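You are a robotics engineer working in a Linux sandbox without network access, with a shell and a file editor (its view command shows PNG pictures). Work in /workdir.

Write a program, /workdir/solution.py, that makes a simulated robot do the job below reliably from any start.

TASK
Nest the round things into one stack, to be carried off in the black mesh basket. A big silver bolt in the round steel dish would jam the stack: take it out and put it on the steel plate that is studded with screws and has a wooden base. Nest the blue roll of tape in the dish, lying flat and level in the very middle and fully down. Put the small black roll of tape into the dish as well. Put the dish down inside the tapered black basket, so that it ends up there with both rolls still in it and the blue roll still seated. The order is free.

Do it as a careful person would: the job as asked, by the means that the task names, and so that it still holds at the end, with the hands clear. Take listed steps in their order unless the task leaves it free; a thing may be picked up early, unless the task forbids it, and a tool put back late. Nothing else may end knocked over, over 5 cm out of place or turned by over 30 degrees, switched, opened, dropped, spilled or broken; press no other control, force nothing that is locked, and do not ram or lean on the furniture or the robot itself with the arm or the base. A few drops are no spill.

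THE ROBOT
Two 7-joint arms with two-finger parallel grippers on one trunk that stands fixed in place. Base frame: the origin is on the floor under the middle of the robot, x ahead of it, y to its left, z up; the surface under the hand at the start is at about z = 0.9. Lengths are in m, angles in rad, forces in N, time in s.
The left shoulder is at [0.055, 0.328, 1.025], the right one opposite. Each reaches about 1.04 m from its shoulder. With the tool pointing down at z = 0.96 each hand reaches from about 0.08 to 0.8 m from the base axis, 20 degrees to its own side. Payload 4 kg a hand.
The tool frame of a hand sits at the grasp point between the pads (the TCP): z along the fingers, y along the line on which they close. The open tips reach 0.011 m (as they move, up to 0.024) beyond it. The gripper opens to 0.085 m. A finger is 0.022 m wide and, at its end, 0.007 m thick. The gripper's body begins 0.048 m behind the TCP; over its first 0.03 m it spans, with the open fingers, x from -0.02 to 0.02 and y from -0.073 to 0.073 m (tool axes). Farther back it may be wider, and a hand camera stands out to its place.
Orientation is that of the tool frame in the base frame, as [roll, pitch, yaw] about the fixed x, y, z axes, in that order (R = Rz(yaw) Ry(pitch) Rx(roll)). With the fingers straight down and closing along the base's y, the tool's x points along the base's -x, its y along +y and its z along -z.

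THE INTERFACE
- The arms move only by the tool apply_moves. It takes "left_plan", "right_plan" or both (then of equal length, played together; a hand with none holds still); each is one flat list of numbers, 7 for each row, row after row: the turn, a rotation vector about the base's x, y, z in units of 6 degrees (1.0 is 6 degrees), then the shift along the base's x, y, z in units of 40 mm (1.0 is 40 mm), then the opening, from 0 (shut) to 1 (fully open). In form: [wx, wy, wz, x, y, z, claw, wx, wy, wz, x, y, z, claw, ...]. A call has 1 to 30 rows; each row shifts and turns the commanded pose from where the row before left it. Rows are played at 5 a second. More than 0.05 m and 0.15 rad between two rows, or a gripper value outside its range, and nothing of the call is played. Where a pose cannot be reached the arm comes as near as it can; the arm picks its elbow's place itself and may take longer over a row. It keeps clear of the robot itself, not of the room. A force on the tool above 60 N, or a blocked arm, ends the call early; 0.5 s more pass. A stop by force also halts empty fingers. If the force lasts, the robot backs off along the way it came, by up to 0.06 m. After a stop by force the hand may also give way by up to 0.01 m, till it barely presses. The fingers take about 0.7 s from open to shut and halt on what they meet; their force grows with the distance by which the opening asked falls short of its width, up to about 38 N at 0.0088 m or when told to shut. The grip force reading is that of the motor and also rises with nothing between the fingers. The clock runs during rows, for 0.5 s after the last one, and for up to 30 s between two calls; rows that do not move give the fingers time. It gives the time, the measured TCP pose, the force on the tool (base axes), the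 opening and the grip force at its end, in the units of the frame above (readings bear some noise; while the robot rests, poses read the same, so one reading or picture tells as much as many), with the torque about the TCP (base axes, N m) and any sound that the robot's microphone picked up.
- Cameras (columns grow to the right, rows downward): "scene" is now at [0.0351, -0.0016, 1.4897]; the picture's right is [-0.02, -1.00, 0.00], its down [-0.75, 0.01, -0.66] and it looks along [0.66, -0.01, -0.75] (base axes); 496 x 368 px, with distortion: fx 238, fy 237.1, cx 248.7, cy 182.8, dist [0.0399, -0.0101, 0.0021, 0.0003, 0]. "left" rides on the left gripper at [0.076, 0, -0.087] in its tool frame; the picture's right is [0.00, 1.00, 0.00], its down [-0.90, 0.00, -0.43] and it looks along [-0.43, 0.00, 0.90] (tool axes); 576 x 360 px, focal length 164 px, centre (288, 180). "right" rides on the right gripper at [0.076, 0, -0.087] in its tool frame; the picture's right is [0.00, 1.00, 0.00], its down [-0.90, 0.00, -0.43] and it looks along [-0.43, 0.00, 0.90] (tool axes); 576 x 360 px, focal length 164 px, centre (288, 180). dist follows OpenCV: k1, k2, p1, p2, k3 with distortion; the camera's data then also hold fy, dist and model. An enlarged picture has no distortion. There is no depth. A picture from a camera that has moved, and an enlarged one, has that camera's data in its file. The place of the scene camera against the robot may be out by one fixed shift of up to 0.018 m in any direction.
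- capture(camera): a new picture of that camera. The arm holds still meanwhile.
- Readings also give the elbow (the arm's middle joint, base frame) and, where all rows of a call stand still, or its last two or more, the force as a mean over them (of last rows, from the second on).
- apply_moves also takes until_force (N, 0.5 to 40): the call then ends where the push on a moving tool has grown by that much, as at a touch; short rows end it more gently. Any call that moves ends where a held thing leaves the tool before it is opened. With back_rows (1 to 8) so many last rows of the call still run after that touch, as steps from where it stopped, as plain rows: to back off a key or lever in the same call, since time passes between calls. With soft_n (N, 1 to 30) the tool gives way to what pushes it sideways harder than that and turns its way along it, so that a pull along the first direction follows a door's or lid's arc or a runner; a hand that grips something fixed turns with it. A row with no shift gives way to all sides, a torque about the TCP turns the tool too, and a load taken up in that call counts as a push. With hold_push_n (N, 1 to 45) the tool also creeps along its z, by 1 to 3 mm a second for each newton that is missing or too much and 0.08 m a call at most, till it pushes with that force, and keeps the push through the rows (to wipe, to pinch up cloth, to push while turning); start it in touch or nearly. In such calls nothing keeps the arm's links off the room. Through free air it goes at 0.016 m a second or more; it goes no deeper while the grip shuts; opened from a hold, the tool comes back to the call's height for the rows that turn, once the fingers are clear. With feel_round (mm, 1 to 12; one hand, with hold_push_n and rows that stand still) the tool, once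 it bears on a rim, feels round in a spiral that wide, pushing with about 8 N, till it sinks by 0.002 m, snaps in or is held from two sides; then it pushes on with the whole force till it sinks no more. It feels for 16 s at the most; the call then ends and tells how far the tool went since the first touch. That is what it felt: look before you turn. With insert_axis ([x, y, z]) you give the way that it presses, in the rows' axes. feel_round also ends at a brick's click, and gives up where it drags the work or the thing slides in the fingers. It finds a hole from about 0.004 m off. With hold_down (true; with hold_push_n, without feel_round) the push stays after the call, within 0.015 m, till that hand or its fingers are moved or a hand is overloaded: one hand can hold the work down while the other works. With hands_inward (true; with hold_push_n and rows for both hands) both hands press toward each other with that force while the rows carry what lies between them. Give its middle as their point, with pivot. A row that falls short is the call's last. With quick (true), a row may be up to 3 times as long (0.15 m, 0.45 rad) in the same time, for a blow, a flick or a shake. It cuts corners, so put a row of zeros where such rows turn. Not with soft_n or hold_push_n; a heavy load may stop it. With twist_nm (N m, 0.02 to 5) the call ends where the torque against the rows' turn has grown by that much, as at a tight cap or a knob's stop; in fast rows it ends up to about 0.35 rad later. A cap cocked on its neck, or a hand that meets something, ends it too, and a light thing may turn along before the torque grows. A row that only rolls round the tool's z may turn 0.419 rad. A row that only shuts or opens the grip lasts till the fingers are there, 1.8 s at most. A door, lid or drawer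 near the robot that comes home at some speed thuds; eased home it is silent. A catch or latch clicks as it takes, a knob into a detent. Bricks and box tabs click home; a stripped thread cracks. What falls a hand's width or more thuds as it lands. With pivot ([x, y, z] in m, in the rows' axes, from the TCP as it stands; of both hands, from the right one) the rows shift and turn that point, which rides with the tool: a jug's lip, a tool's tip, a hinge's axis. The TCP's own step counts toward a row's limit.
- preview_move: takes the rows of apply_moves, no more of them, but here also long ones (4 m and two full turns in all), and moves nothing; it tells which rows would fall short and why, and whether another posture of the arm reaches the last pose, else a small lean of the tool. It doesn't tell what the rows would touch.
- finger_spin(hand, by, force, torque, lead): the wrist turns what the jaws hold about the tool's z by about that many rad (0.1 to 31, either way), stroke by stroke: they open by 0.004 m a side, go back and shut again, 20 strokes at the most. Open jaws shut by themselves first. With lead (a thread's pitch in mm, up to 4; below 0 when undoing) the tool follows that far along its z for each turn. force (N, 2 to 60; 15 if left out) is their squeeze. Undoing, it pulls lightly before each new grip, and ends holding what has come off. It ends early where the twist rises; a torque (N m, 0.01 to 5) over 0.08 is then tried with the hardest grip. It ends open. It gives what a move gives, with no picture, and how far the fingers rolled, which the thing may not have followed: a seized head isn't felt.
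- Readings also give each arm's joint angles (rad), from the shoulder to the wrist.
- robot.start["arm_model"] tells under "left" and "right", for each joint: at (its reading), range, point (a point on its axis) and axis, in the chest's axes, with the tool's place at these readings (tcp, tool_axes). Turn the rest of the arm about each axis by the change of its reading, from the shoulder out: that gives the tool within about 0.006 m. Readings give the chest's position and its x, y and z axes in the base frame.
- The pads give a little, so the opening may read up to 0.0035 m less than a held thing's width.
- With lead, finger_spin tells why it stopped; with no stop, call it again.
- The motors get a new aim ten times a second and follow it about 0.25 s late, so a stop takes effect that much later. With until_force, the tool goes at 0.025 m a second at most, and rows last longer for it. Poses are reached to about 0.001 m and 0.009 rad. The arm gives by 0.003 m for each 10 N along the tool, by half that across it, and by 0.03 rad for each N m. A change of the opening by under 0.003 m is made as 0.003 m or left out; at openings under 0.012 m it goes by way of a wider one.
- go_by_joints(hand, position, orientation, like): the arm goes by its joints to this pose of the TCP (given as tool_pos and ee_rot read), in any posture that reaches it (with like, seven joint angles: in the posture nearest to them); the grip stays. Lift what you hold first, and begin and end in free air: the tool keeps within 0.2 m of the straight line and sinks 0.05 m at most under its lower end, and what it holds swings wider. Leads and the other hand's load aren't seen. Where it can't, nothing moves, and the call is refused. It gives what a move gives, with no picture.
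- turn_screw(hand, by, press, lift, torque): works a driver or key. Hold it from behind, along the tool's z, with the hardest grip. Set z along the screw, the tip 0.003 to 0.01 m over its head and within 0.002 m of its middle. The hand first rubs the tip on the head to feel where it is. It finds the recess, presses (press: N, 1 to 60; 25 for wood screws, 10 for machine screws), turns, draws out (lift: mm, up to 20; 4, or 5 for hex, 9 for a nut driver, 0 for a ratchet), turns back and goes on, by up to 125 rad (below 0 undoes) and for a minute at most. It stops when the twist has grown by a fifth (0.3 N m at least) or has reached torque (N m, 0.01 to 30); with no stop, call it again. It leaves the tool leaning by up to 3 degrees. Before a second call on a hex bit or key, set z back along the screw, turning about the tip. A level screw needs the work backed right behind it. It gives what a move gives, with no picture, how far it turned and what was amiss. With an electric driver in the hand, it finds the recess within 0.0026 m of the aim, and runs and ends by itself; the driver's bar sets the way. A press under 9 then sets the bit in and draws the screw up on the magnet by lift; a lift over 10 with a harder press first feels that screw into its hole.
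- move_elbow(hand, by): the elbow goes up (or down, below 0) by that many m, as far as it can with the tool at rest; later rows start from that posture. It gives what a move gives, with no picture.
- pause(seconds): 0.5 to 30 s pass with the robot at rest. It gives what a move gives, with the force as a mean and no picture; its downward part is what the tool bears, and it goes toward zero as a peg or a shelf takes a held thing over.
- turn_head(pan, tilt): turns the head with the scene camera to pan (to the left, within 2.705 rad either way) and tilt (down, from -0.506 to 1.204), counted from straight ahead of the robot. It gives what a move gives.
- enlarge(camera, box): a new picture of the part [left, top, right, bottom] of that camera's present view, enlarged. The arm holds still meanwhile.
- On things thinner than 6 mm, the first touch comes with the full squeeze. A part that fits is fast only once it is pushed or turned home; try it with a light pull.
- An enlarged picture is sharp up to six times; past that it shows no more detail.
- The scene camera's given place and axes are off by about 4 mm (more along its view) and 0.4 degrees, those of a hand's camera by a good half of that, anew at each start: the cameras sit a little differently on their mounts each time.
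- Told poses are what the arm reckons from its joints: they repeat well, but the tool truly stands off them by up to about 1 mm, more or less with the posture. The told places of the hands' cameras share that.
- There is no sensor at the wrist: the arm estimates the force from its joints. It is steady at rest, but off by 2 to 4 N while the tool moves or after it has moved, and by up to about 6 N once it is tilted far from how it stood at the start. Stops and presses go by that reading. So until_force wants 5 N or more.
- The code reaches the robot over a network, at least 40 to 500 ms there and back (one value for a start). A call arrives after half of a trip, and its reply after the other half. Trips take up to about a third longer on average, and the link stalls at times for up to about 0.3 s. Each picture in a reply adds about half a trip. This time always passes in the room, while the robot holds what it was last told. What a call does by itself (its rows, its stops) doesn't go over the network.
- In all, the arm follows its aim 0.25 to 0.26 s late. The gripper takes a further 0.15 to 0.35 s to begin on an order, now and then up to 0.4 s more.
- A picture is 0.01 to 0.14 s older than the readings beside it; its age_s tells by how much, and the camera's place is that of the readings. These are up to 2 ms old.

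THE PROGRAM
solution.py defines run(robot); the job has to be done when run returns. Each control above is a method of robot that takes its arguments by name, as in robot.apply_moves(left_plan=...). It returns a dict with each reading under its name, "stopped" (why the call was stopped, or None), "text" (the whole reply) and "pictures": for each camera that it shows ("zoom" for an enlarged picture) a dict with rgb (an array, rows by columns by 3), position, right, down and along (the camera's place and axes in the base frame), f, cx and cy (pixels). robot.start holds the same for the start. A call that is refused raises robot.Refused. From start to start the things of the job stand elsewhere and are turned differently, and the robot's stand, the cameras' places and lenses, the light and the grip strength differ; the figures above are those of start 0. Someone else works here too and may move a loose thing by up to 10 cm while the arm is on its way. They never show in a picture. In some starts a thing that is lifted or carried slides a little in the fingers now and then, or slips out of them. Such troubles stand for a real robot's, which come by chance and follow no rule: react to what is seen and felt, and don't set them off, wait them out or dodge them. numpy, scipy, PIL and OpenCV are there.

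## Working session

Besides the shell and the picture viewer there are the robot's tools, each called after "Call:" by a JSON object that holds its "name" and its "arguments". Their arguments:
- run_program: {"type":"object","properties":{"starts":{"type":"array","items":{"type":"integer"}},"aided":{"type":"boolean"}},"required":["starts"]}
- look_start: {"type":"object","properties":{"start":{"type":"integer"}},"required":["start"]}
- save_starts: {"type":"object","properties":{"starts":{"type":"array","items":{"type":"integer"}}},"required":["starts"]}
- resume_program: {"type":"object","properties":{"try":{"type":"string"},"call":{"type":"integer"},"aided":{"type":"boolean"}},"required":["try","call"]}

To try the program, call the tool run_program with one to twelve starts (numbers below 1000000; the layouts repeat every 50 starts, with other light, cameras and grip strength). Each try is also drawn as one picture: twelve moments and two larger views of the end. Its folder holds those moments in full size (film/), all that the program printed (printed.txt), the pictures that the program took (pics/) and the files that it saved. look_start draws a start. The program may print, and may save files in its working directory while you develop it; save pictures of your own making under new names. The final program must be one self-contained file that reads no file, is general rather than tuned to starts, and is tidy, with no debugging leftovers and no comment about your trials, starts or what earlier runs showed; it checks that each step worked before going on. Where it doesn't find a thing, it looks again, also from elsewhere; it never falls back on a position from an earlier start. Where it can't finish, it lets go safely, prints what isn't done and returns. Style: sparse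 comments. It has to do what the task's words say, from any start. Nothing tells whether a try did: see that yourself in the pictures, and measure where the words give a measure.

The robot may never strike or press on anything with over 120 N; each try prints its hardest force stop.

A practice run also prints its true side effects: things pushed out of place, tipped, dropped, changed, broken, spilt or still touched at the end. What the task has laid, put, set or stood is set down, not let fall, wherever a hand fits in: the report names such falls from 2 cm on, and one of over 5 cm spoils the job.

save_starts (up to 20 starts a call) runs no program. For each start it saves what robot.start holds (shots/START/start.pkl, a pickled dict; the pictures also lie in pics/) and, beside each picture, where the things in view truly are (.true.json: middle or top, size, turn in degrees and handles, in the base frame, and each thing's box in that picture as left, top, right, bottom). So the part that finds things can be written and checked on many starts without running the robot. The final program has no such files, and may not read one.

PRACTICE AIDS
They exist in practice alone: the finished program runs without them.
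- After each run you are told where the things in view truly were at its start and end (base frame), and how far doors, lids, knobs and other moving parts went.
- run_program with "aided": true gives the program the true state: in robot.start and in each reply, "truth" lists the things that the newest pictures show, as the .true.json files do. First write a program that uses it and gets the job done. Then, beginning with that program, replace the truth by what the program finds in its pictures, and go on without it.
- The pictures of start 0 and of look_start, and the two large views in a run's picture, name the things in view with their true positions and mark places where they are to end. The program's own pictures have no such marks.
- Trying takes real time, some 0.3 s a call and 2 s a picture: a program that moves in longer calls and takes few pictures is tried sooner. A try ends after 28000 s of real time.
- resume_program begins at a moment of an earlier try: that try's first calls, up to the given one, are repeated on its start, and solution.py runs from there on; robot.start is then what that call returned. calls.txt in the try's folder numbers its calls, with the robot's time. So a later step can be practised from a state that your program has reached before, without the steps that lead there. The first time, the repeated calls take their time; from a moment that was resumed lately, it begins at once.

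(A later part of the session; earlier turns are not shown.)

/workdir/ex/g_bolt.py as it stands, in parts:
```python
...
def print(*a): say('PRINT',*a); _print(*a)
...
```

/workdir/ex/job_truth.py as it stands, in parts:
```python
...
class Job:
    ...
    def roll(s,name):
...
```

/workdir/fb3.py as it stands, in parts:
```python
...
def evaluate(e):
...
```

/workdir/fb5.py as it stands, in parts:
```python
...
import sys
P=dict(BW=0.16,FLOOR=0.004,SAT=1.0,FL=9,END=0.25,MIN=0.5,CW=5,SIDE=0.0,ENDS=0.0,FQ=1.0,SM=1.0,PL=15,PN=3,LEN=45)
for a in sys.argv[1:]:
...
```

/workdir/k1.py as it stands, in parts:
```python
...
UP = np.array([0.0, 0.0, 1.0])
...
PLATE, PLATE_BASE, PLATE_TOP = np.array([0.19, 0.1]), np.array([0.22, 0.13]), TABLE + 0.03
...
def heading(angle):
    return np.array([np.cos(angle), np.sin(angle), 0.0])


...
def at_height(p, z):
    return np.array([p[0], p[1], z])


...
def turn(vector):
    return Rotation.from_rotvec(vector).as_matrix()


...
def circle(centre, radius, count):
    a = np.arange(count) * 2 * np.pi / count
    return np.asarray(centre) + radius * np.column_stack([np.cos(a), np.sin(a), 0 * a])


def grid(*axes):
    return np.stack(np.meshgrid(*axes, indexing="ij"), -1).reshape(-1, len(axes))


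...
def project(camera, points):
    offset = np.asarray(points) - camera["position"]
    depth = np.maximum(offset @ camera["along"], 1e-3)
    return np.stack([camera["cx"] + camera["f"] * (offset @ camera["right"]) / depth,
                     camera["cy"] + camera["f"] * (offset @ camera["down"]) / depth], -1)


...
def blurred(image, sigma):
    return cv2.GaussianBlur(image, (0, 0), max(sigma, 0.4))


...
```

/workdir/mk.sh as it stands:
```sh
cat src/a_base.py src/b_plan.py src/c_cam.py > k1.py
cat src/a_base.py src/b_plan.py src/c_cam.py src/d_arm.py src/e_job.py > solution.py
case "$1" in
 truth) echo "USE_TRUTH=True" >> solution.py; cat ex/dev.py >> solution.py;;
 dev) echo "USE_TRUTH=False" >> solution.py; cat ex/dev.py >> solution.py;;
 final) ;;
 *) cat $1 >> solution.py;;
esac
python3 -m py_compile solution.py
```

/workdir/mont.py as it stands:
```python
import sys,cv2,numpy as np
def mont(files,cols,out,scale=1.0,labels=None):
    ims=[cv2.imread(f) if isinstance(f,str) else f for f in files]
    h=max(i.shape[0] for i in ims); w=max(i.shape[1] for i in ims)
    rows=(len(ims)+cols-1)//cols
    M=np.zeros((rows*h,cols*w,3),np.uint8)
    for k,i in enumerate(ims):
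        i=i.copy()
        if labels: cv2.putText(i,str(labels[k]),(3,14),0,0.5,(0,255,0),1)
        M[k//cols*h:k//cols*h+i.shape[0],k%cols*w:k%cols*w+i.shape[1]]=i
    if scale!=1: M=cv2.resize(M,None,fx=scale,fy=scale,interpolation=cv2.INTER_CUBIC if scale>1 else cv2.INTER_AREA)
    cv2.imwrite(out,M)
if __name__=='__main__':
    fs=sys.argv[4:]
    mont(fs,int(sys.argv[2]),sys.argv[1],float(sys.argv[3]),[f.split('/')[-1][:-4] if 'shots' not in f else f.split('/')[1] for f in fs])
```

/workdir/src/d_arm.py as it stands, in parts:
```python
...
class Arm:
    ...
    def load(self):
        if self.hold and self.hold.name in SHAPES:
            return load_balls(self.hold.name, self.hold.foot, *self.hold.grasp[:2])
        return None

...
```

View /workdir/v/a.png

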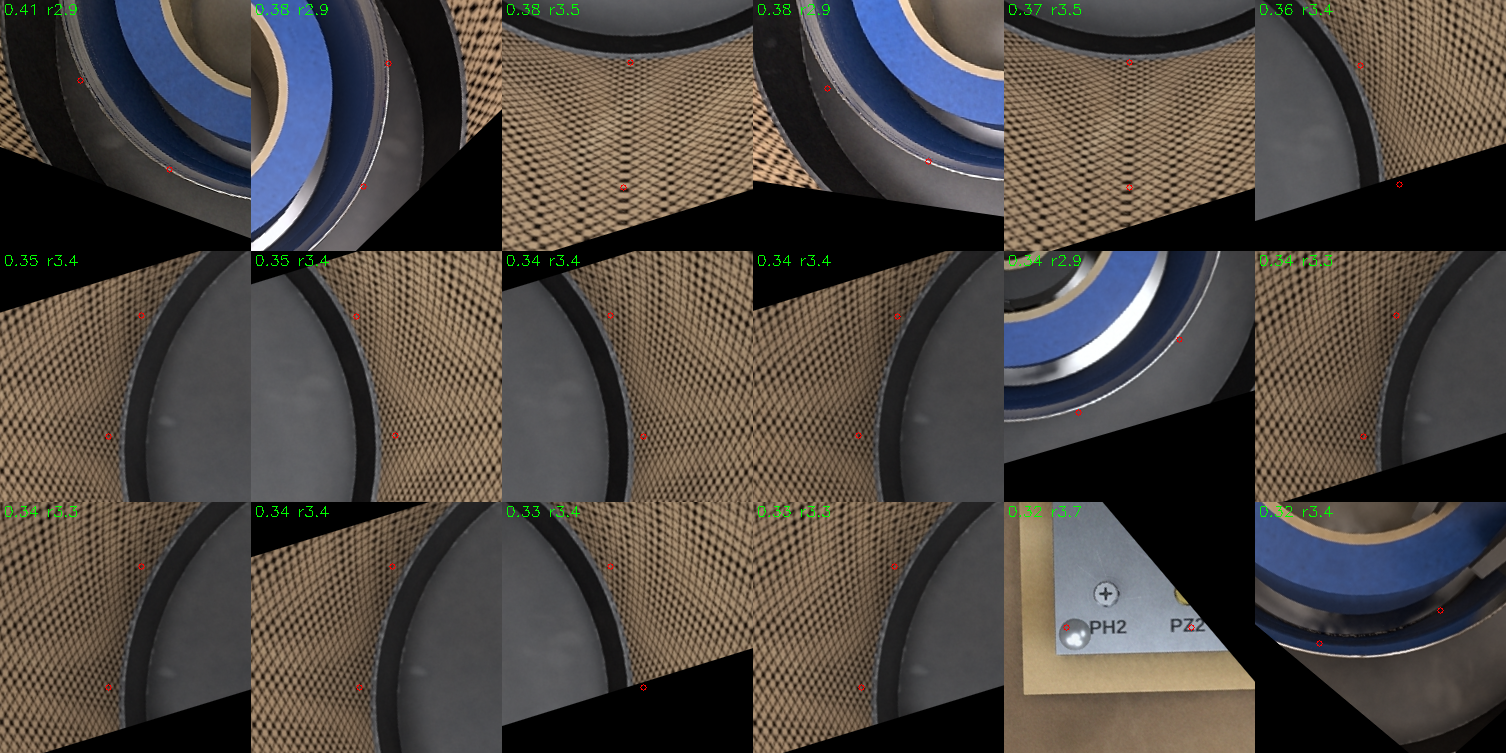

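```bash
cd /workdir; cat > fb7.py <<'E'
from k1 import *
import sys,pickle,fb3
P=dict(BW=0.16,FLOOR=0.005,SAT=1.0,FL=9,MIN=0.5,CW=5,SIDE=0.5,LAG=4,PL=11,PN=4,LEN=40,FW=3)
for a in sys.argv[1:]:
    if '=' in a: k,v=a.split('='); P[k]=float(v)
AVOID=[None]; SECOND=[]
def scan(picture, guess, span):
    cells = round(span * 1000) + 35
    steps = np.arange(-3 * cells, 3 * cells) / 3000
    pixels = (project(picture, guess + UP * 0.008 + grid(steps, steps, [0]).reshape(len(steps), -1, 3)) - 0.5).astype(np.float32)
    light = cv2.remap(np.log(picture["rgb"].mean(2, dtype=np.float32) + 20), pixels, None, cv2.INTER_CUBIC, borderMode=cv2.BORDER_REPLICATE)
    seen = 1-((pixels<0)|(pixels>picture['rgb'].shape[1::-1])).any(2)[::3,::3].astype(np.float32)
    spectrum = np.fft.fft2(light-light.mean())/9
    n=2*cells
    near=np.fft.fftfreq(n,1/n).astype(int)
    bell=np.exp(-0.5*(near/n/P['BW'])**2); bell=np.outer(bell,bell).astype(np.float32)
    best = (-1,); second=-1
    LAG,PL,PN,FL,CW=(int(P[k]) for k in('LAG','PL','PN','FL','CW'))
    for yaw in np.radians(np.arange(0, 180, 3)):
        i,j=np.round(heading(yaw)[:2]*n/1.5).astype(int)
        z=np.fft.ifft2(spectrum[np.ix_(near+i,near+j)]*bell)
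        M = cv2.getRotationMatrix2D((cells, cells), -np.degrees(yaw), 1)
        re,im,ok=cv2.split(cv2.warpAffine(np.dstack([z.real,z.imag,seen]).astype(np.float32), M, (n,n)))
        z=re+1j*im; z=np.roll(z,LAG//2,0)*np.roll(z,-(LAG//2),0).conj()
        z/=np.sqrt(abs(z))+1e-9
        z=cv2.blur(np.dstack([z.real,z.imag]),(1,PL)); busy=np.log(cv2.blur(np.hypot(z[...,0],z[...,1]),(int(P['FW']),1))+P['FLOOR'])
        core=cv2.blur(busy,(CW,1))
        def sat(x): return x / (abs(x) + P['SAT'])
        l, r = (sat(core - np.roll(busy, k, 1))*np.roll(ok,k,1) for k in (-FL, FL))
        part=(l+r)/2*(1-P['SIDE'])+P['SIDE']*np.minimum(l,r)
        parts=[np.roll(part,round(k),0) for k in np.linspace(-1,1,PN)*(P['LEN']-PL)/2]
        score=((1-P['MIN'])*np.mean(parts,0)+P['MIN']*np.min(parts,0))[30:-30, 30:-30].astype(np.float32)
        _, top, _, (v, u) = cv2.minMaxLoc(score)
        if top > best[0]:
            best = top, guess + turn(UP * yaw) @ [u+30 - cells, v+30 - cells, 0] / 1000, yaw
        if AVOID[0] is not None:
            u,v,_=(AVOID[0]-guess)@turn(UP*yaw)*1000+cells-30
            cv2.circle(score,(int(v),int(u)),42,-1,-1); second=max(second,score.max())
    SECOND.append(second)
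    return best
fb3.scan=scan
def ev(e):
    p=e['pic']; t=p['truth'].get('bolt'); AVOID[0]=None
    if t: ray=np.array(t['centre'])-p['position']; AVOID[0]=p['position']+ray*(e['guess'][2]+.008-p['position'][2])/ray[2]
    return *fb3.evaluate(e),SECOND[-1]
if __name__=='__main__':
    np.set_printoptions(precision=2,suppress=True,linewidth=170)
    D=pickle.load(open('bolt_ds.pkl','rb'))
    R=[(k,n,*ev(e)) for k,v in D.items() for n,e in enumerate(v) if 'guess' in e and 'span' in e and e['guess'][2]<.96 and e['span']<.09]
    del D; AVOID[0]=None
    hit=lambda r:r[3] and abs(r[3]['along'])<20 and abs(r[3]['across'])<8 and abs(r[3]['yaw'])<25
    pos=[r for r in R if hit(r) and r[3]['inside'] and r[3]['z']<.95]
    NN=[(scan(p,g,.07)[0],0,res,run,i) for run,i,p,g,res in pickle.load(open('neg_ds.pkl','rb'))]
    pickle.dump((pos,NN),open('v/R6.pkl','wb')); print(sys.argv[1:])
    for lo,hi in((2.8,4.5),(4.5,99)):
        a=[r[2] for r in pos if lo<r[3]['res']<=hi]; b=[n[0] for n in NN if lo<n[2]<=hi]; c=[r[4] for r in R if r[3] and lo<r[3]['res']<=hi]
        print(lo,len(a),np.sort(a)[:7],np.sort(b)[::-1][:5],np.sort(c)[::-1][:5])
    g=[r for r in pos if r[3]['res']>4.5]
    print(*[(k,np.percentile([r[3][k] for r in g],[0,2,50,98,100]).round().tolist()) for k in('along','across','yaw')])
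E
export OMP_NUM_THREADS=1; python3 fb7.py; python3 fb7.py LAG=0 LEN=47; python3 fb7.py LEN=46 PL=15 PN=3 FLOOR=0.003
```

```text
[]
2.8 245 [0.34 0.46 0.46 0.48 0.5  0.51 0.51] [0.47 0.47 0.43 0.42 0.42] [0.56 0.56 0.54 0.51 0.51]
4.5 343 [0.41 0.49 0.54 0.54 0.57 0.58 0.58] [0.43 0.43 0.41 0.41 0.4 ] [0.5  0.47 0.44 0.44 0.43]
('along', [-16.0, -7.0, 6.0, 13.0, 19.0]) ('across', [-4.0, -3.0, -0.0, 3.0, 4.0]) ('yaw', [-6.0, -5.0, 0.0, 5.0, 7.0])
['LAG=0', 'LEN=47']
2.8 233 [0.4  0.44 0.45 0.46 0.48 0.5  0.51] [0.49 0.45 0.45 0.44 0.44] [0.6  0.59 0.59 0.57 0.56]
4.5 324 [0.35 0.47 0.47 0.51 0.52 0.52 0.53] [0.43 0.41 0.4  0.4  0.4 ] [0.62 0.6  0.55 0.55 0.54]
('along', [-19.0, -10.0, 5.0, 11.0, 15.0]) ('across', [-4.0, -3.0, -0.0, 3.0, 4.0]) ('yaw', [-8.0, -5.0, 0.0, 6.0, 11.0])
['LEN=46', 'PL=15', 'PN=3', 'FLOOR=0.003']
2.8 243 [0.46 0.47 0.53 0.55 0.56 0.57 0.57] [0.55 0.48 0.46 0.46 0.45] [0.64 0.64 0.64 0.63 0.62]
4.5 342 [0.45 0.57 0.59 0.6  0.62 0.63 0.63] [0.47 0.46 0.46 0.44 0.43] [0.64 0.63 0.62 0.61 0.61]
('along', [-9.0, -5.0, 5.0, 11.0, 13.0]) ('across', [-4.0, -3.0, -0.0, 3.0, 4.0]) ('yaw', [-9.0, -5.0, 0.0, 5.0, 11.0])
```

```bash
cd /workdir; python3 - <<'E'
s=open('fb7.py').read()
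a=s.index("        z=re+1j*im;"); b=s.index("        parts=")
s=s[:a]+"""        z=re+1j*im
        size=abs(z)
        if P['OPEN']: size=cv2.morphologyEx(size,cv2.MORPH_OPEN,np.ones((int(P['OPEN']),1),np.uint8))
        busy=np.log(blurred(size,1)+P['FLOOR'])
        core=cv2.blur(busy,(CW,1))
        def sat(x): return x / (abs(x) + P['SAT'])
        l, r = (sat(core - np.roll(busy, k, 1))*np.roll(ok,k,1) for k in (-FL, FL))
        part=cv2.blur((l+r)/2*(1-P['SIDE'])+P['SIDE']*np.minimum(l,r),(1,PL))
"""+s[b:]
s=s.replace("FW=3","OPEN=0,COH=0").replace("PL=11,PN=4,LEN=40","PL=15,PN=3,LEN=45")
s=s.replace("""[30:-30, 30:-30].astype(np.float32)
""","""
        if P['COH']:
            w=np.roll(z,LAG//2,0)*np.roll(z,-(LAG//2),0).conj(); w/=abs(w)+P['FLOOR']**2
            w=cv2.blur(np.dstack([w.real,w.imag]),(1,41)); score=score*cv2.blur(np.hypot(w[...,0],w[...,1]),(CW,1))**P['COH']
        score=score[30:-30, 30:-30].astype(np.float32)
""")
open('fb8.py','w').write(s)
E
export OMP_NUM_THREADS=1; python3 fb8.py; python3 fb8.py OPEN=13; python3 fb8.py COH=0.5
```

```text
[]
2.8 242 [0.37 0.37 0.38 0.39 0.4  0.41 0.42] [0.42 0.41 0.4  0.4  0.4 ] [0.46 0.45 0.42 0.42 0.41]
4.5 341 [0.31 0.43 0.43 0.44 0.44 0.45 0.45] [0.26 0.26 0.25 0.25 0.25] [0.42 0.42 0.4  0.38 0.37]
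('along', [-14.0, -9.0, 6.0, 10.0, 12.0]) ('across', [-4.0, -3.0, -0.0, 3.0, 5.0]) ('yaw', [-9.0, -5.0, 0.0, 6.0, 8.0])
['OPEN=13']
2.8 244 [0.37 0.45 0.47 0.47 0.48 0.49 0.5 ] [0.39 0.39 0.38 0.38 0.38] [0.41 0.4  0.39 0.38 0.38]
4.5 343 [0.36 0.48 0.52 0.54 0.55 0.56 0.57] [0.2  0.18 0.18 0.18 0.17] [0.39 0.38 0.34 0.34 0.32]
('along', [-9.0, -5.0, 6.0, 10.0, 13.0]) ('across', [-4.0, -3.0, -0.0, 2.0, 4.0]) ('yaw', [-10.0, -5.0, 0.0, 5.0, 11.0])
['COH=0.5']
2.8 245 [0.17 0.29 0.32 0.32 0.33 0.33 0.34] [0.26 0.26 0.26 0.25 0.25] [0.36 0.31 0.25 0.25 0.25]
4.5 344 [0.12 0.25 0.33 0.34 0.34 0.34 0.36] [0.14 0.13 0.12 0.12 0.11] [0.32 0.28 0.21 0.21 0.18]
('along', [-14.0, -5.0, 5.0, 10.0, 13.0]) ('across', [-4.0, -3.0, -0.0, 3.0, 5.0]) ('yaw', [-7.0, -5.0, 0.0, 5.0, 8.0])
```

```bash
cd /workdir; export OMP_NUM_THREADS=1; (python3 fb8.py OPEN=19 PL=49 PN=1 LEN=49 > v/o1.txt; python3 fb8.py OPEN=13 PL=17 PN=3 LEN=51 > v/o2.txt;  python3 fb8.py OPEN=25 PL=53 PN=1 LEN=53 FLOOR=0.004 > v/o3.txt); cat v/o[123].txt
```

```text
['OPEN=19', 'PL=49', 'PN=1', 'LEN=49']
2.8 244 [0.37 0.45 0.46 0.47 0.48 0.49 0.51] [0.41 0.41 0.4  0.39 0.39] [0.42 0.4  0.4  0.4  0.39]
4.5 343 [0.3  0.47 0.56 0.56 0.56 0.56 0.57] [0.19 0.17 0.16 0.16 0.16] [0.38 0.37 0.36 0.36 0.35]
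('along', [-6.0, -2.0, 5.0, 9.0, 11.0]) ('across', [-4.0, -3.0, -0.0, 3.0, 4.0]) ('yaw', [-10.0, -5.0, 0.0, 5.0, 7.0])
['OPEN=13', 'PL=17', 'PN=3', 'LEN=51']
2.8 245 [0.3  0.33 0.45 0.46 0.46 0.47 0.47] [0.39 0.38 0.37 0.37 0.37] [0.41 0.4  0.39 0.38 0.38]
4.5 343 [0.35 0.48 0.52 0.53 0.54 0.54 0.56] [0.17 0.17 0.17 0.16 0.16] [0.38 0.37 0.33 0.32 0.31]
('along', [-5.0, -2.0, 5.0, 9.0, 11.0]) ('across', [-4.0, -3.0, -0.0, 3.0, 4.0]) ('yaw', [-10.0, -5.0, 0.0, 5.0, 11.0])
['OPEN=25', 'PL=53', 'PN=1', 'LEN=53', 'FLOOR=0.004']
2.8 244 [0.32 0.48 0.48 0.48 0.49 0.5  0.5 ] [0.44 0.43 0.43 0.42 0.42] [0.43 0.43 0.42 0.42 0.42]
4.5 344 [0.26 0.29 0.4  0.56 0.57 0.57 0.57] [0.19 0.17 0.17 0.16 0.15] [0.4  0.4  0.37 0.37 0.37]
('along', [-19.0, -1.0, 5.0, 8.0, 10.0]) ('across', [-4.0, -3.0, -0.0, 3.0, 4.0]) ('yaw', [-9.0, -5.0, 0.0, 5.0, 23.0])
```

```bash
cd /workdir; sh mk.sh final; cmp solution.py final_v1.py && echo same; rm -rf src_bak2; cp -r src src_bak2; cat ed.py; for s in 42 15 22; do echo == $s; grep -E "BOLT|TROUBLE|STOP" runs/033_start$s/trace.txt | grep -v "changed by" | cut -c1-100 | head -16; done
```

```text
same
def edit(p,*pairs):
    p='/workdir/'+p; s=open(p).read()
    for a,b in pairs:
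        assert s.count(a)==1,(s.count(a),a)
        s=s.replace(a,b)
    open(p,'w').write(s)
== 42
  57.1 STOP stopped in row 11 (left hand): the held thing left the tool; the commanded  [0.677, 0.09
  57.1 TROUBLE the left arm was stopped: stopped in row 11 (left hand): the held thing left the tool
  62.8 BOLT [0.651, 0.106, 0.923] 41.0 0 [0.914, 0.931]
  88.8 STOP stopped in row 8 (left hand): the held thing left the tool; the commanded p [0.4811, 0.0
  88.8 TROUBLE the left arm was stopped: stopped in row 8 (left hand): the held thing left the tool;
  90.9 BOLT [0.502, 0.13, 0.907] -16.0 60 [0.893, 0.922]
 114.3 STOP stopped in row 5 (left hand): the held thing left the tool; the commanded p [0.4913, 0.1
 114.3 TROUBLE the left arm was stopped: stopped in row 5 (left hand): the held thing left the tool;
 116.4 BOLT [0.541, 0.075, 0.905] 36.0 172 [0.893, 0.918]
 134.2 TROUBLE the fingers met something on the way to the bolt
 137.8 BOLT [0.541, 0.075, 0.905] 36.0 172 [0.893, 0.918]
 156.7 TROUBLE the fingers met something on the way to the bolt
 162.4 BOLT [0.541, 0.075, 0.905] 36.0 172 [0.893, 0.918]
 197.8 BOLT [0.371, 0.17, 0.972] 53.0 170 [0.958, 0.986]
 242.1 STOP stopped in row 12 (left hand): the held thing left the tool; the commanded  [0.4564, 0.1
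 242.1 TROUBLE the left arm was stopped: stopped in row 12 (left hand): the held thing left the tool
== 15
  65.6 BOLT [0.373, 0.043, 0.907] 121.0 60 [0.893, 0.922]
  81.7 TROUBLE the fingers met something on the way to the bolt
  85.1 BOLT [0.373, 0.043, 0.907] 121.0 60 [0.893, 0.922]
 108.8 STOP stopped in row 5 (left hand): the held thing left the tool; the commanded p [0.3677, 0.0
 108.8 TROUBLE the left arm was stopped: stopped in row 5 (left hand): the held thing left the tool;
 111.1 BOLT [0.352, 0.066, 0.907] 101.0 60 [0.893, 0.922]
 127.7 TROUBLE the fingers met something on the way to the bolt
 131.1 BOLT [0.352, 0.066, 0.907] 101.0 60 [0.893, 0.922]
 162.6 BOLT [0.323, 0.017, 1.005] 67.0 60 [0.991, 1.02]
 178.9 TROUBLE the left arm can't get there
 182.1 BOLT [0.27, 0.094, 1.267] 38.0 56 [1.254, 1.281]
 198.6 TROUBLE the left arm can't get there
 201.7 BOLT [0.244, 0.104, 1.268] 29.0 55 [1.255, 1.281]
 252.4 BOLT [0.321, 0.127, 0.924] 24.0 37 [0.899, 0.949]
 260.0 TROUBLE the left arm can't get there
 260.0 BOLT [0.321, 0.127, 0.924] 24.0 37 [0.899, 0.949]
== 22
  63.6 STOP stopped in row 11 (left hand): the held thing left the tool; the commanded  [0.3806, 0.1
  63.6 TROUBLE the left arm was stopped: stopped in row 11 (left hand): the held thing left the tool
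  65.7 BOLT [0.377, 0.147, 0.905] 58.0 172 [0.893, 0.918]
  83.6 TROUBLE the fingers met something on the way to the bolt
  87.3 BOLT [0.377, 0.147, 0.905] 58.0 172 [0.893, 0.918]
 109.6 TROUBLE the fingers met something on the way to the bolt
 115.5 BOLT [0.377, 0.147, 0.905] 58.0 172 [0.893, 0.918]
 150.1 BOLT [0.223, 0.229, 0.905] 153.0 172 [0.893, 0.918]
 185.3 BOLT [0.623, -0.005, 0.923] 168.0 0 [0.914, 0.931]
 218.1 BOLT [0.594, 0.08, 0.937] 127.0 117 [0.91, 0.963]
 253.8 BOLT [0.371, 0.199, 0.909] 138.0 0 [0.9, 0.917]
 277.1 STOP stopped in row 7 (left hand): the held thing left the tool; the commanded p [0.3706, 0.1
 277.1 TROUBLE the left arm was stopped: stopped in row 7 (left hand): the held thing left the tool;
 282.1 BOLT [0.369, 0.206, 0.909] 134.0 0 [0.9, 0.917]
 314.8 BOLT [0.669, 0.051, 0.922] -60.0 60 [0.909, 0.936]
```

```bash
cd /workdir; python3 - <<'E'
import glob,re
n=0;runs=0
for f in sorted(glob.glob('runs/02[0-9]*/trace.txt')+glob.glob('runs/030*/trace.txt')):
    runs+=1; held=None; out=[]
    for l in open(f):
        m=re.match(r'\s*([\d.]+) pinch (\w+)',l)
        if m: held,t0=m[2],float(m[1])
        if 'STOP' in l and 'left the tool' in l:
            v=[eval(x) for x in re.findall(r'\[[^\]]*\]',l)]; p=v[0] if 'left hand' in l else v[1]
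            out.append(f"{held}+{float(l.split()[0])-t0:.0f}s({p[0]:.2f},{p[1]:.2f},{p[2]:.2f})"); n+=1
    if out: print(f[5:-10].replace('_start','/'),*out)
print(runs,n)
E
grep -c "left the tool" runs/03[12]*/printed.txt | sed 's/runs.//; s/.printed.txt//' | tr '\n' ' '
```

```text
020/13 bolt+2s(0.51,0.11,0.97) bolt+2s(0.35,0.12,0.98) bolt+2s(0.36,0.13,0.98) bolt+2s(0.36,0.13,0.98) bolt+2s(0.37,0.13,0.98) bolt+2s(0.36,0.13,0.98)
021/15 blue+5s(0.82,0.12,1.05) blue+10s(0.62,0.09,1.03) black+2s(0.89,-0.26,0.96) black+2s(0.73,-0.46,0.99)
021/18 blue+2s(0.85,0.26,0.98)
021/19 black+3s(0.84,-0.14,1.00)
024/22 black+6s(0.66,0.22,1.09) black+2s(0.60,0.07,1.00) black+7s(0.52,-0.08,1.22)
024/23 bolt+2s(0.63,0.10,1.00) blue+8s(0.61,0.12,1.02) blue+3s(0.57,0.12,1.01)
024/25 bolt+6s(0.33,0.11,1.05)
024/26 bolt+2s(0.63,0.10,1.00) bolt+2s(0.63,0.11,1.01) dish+5s(0.56,0.04,1.21) dish+7s(0.55,-0.04,1.36) blue+6s(0.58,-0.01,1.30) black+4s(0.82,0.16,1.02) black+2s(0.63,0.04,1.00)
025/22 bolt+6s(0.42,0.05,1.05)
025/25 bolt+2s(0.63,0.10,1.01) bolt+6s(0.36,0.11,1.05) dish+2s(0.55,0.09,1.01) dish+6s(0.61,0.08,1.23) black+8s(0.64,0.05,1.01)
026/30 dish+5s(0.56,-0.01,1.19)
026/34 blue+6s(0.56,0.06,1.18) black+2s(0.78,0.05,0.98)
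026/39 bolt+2s(0.63,0.05,1.00) bolt+2s(0.62,0.06,0.99) blue+2s(0.75,0.24,0.98) blue+2s(0.56,0.09,0.97) black+3s(0.80,-0.04,1.00) black+2s(0.63,0.04,0.97)
027/150 dish+2s(0.55,0.14,1.01) black+6s(0.59,0.03,1.15) black+4s(0.62,0.03,1.07)
027/158 bolt+2s(0.63,0.09,1.01) dish+6s(0.56,0.04,1.20) dish+6s(0.53,0.04,1.17) dish+5s(0.52,0.04,1.12) blue+8s(0.65,0.23,1.02) blue+6s(0.57,0.05,1.19) black+10s(0.66,0.18,1.12)
027/51 bolt+3s(0.68,0.10,1.04) black+5s(0.80,0.05,1.03)
027/62 black+13s(0.70,-0.10,0.98)
028/12 blue+7s(0.58,-0.04,1.31) blue+6s(0.63,-0.07,1.29)
49 56
031_start1003:4 031_start2011:0 031_start3018:0 031_start4021:0 031_start5026:2 031_start6032:0 031_start7037:4 031_start8009:0 032_start40:1 032_start41:0 032_start42:2 032_start43:1 032_start44:0 032_start45:3 032_start46:2 032_start47:0 032_start48:1 032_start49:0 
```

```bash
cd /workdir; cat > t18.py <<'E'
from k1 import *
import pickle
from mont import mont
L=pickle.load(open('runs/033_start7/log.pkl','rb'))
E=[e for e in L if e['name']=='bolt' and 'plate' in e['pic']['truth'] and 'hand' in e['pic']]
print(E[0]['pic']['truth']['plate']); ims=[]
for e in [E[i] for i in (5,6,12,20)]:
    p=e['pic']; t=p['truth']['plate']; im=cv2.resize(p['rgb'][...,::-1],None,fx=1.4,fy=1.4)
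    for size,z,col in((PLATE_BASE,.9,(0,0,255)),(PLATE_BASE,.918,(0,255,0)),(PLATE,.918,(255,0,0)),(PLATE,.926,(0,255,255))):
        c=np.array([[-1,-1],[1,-1],[1,1],[-1,1]])*size/2
        pts=np.vstack([np.linspace(c[i],c[(i+1)%4],25) for i in range(4)])
        pts=np.c_[pts,0*pts[:,0]]@turn(UP*np.radians(t['yaw'])).T+at_height(t['centre'],z)
        for u in project(p,pts)*1.4: cv2.circle(im,tuple(np.clip(u,-99,9999).astype(int).tolist()),1,col,-1)
    ims.append(im)
mont(ims,2,'v/a.png',.85)
E
python3 t18.py
```

```text
{'name': 'steel test plate', 'centre': [0.223, 0.138, 0.916], 'size': [0.22, 0.13, 0.033], 'yaw': 107.0, 'tilt': 0, 'foot_top_z': [0.9, 0.933], 't': None}
```

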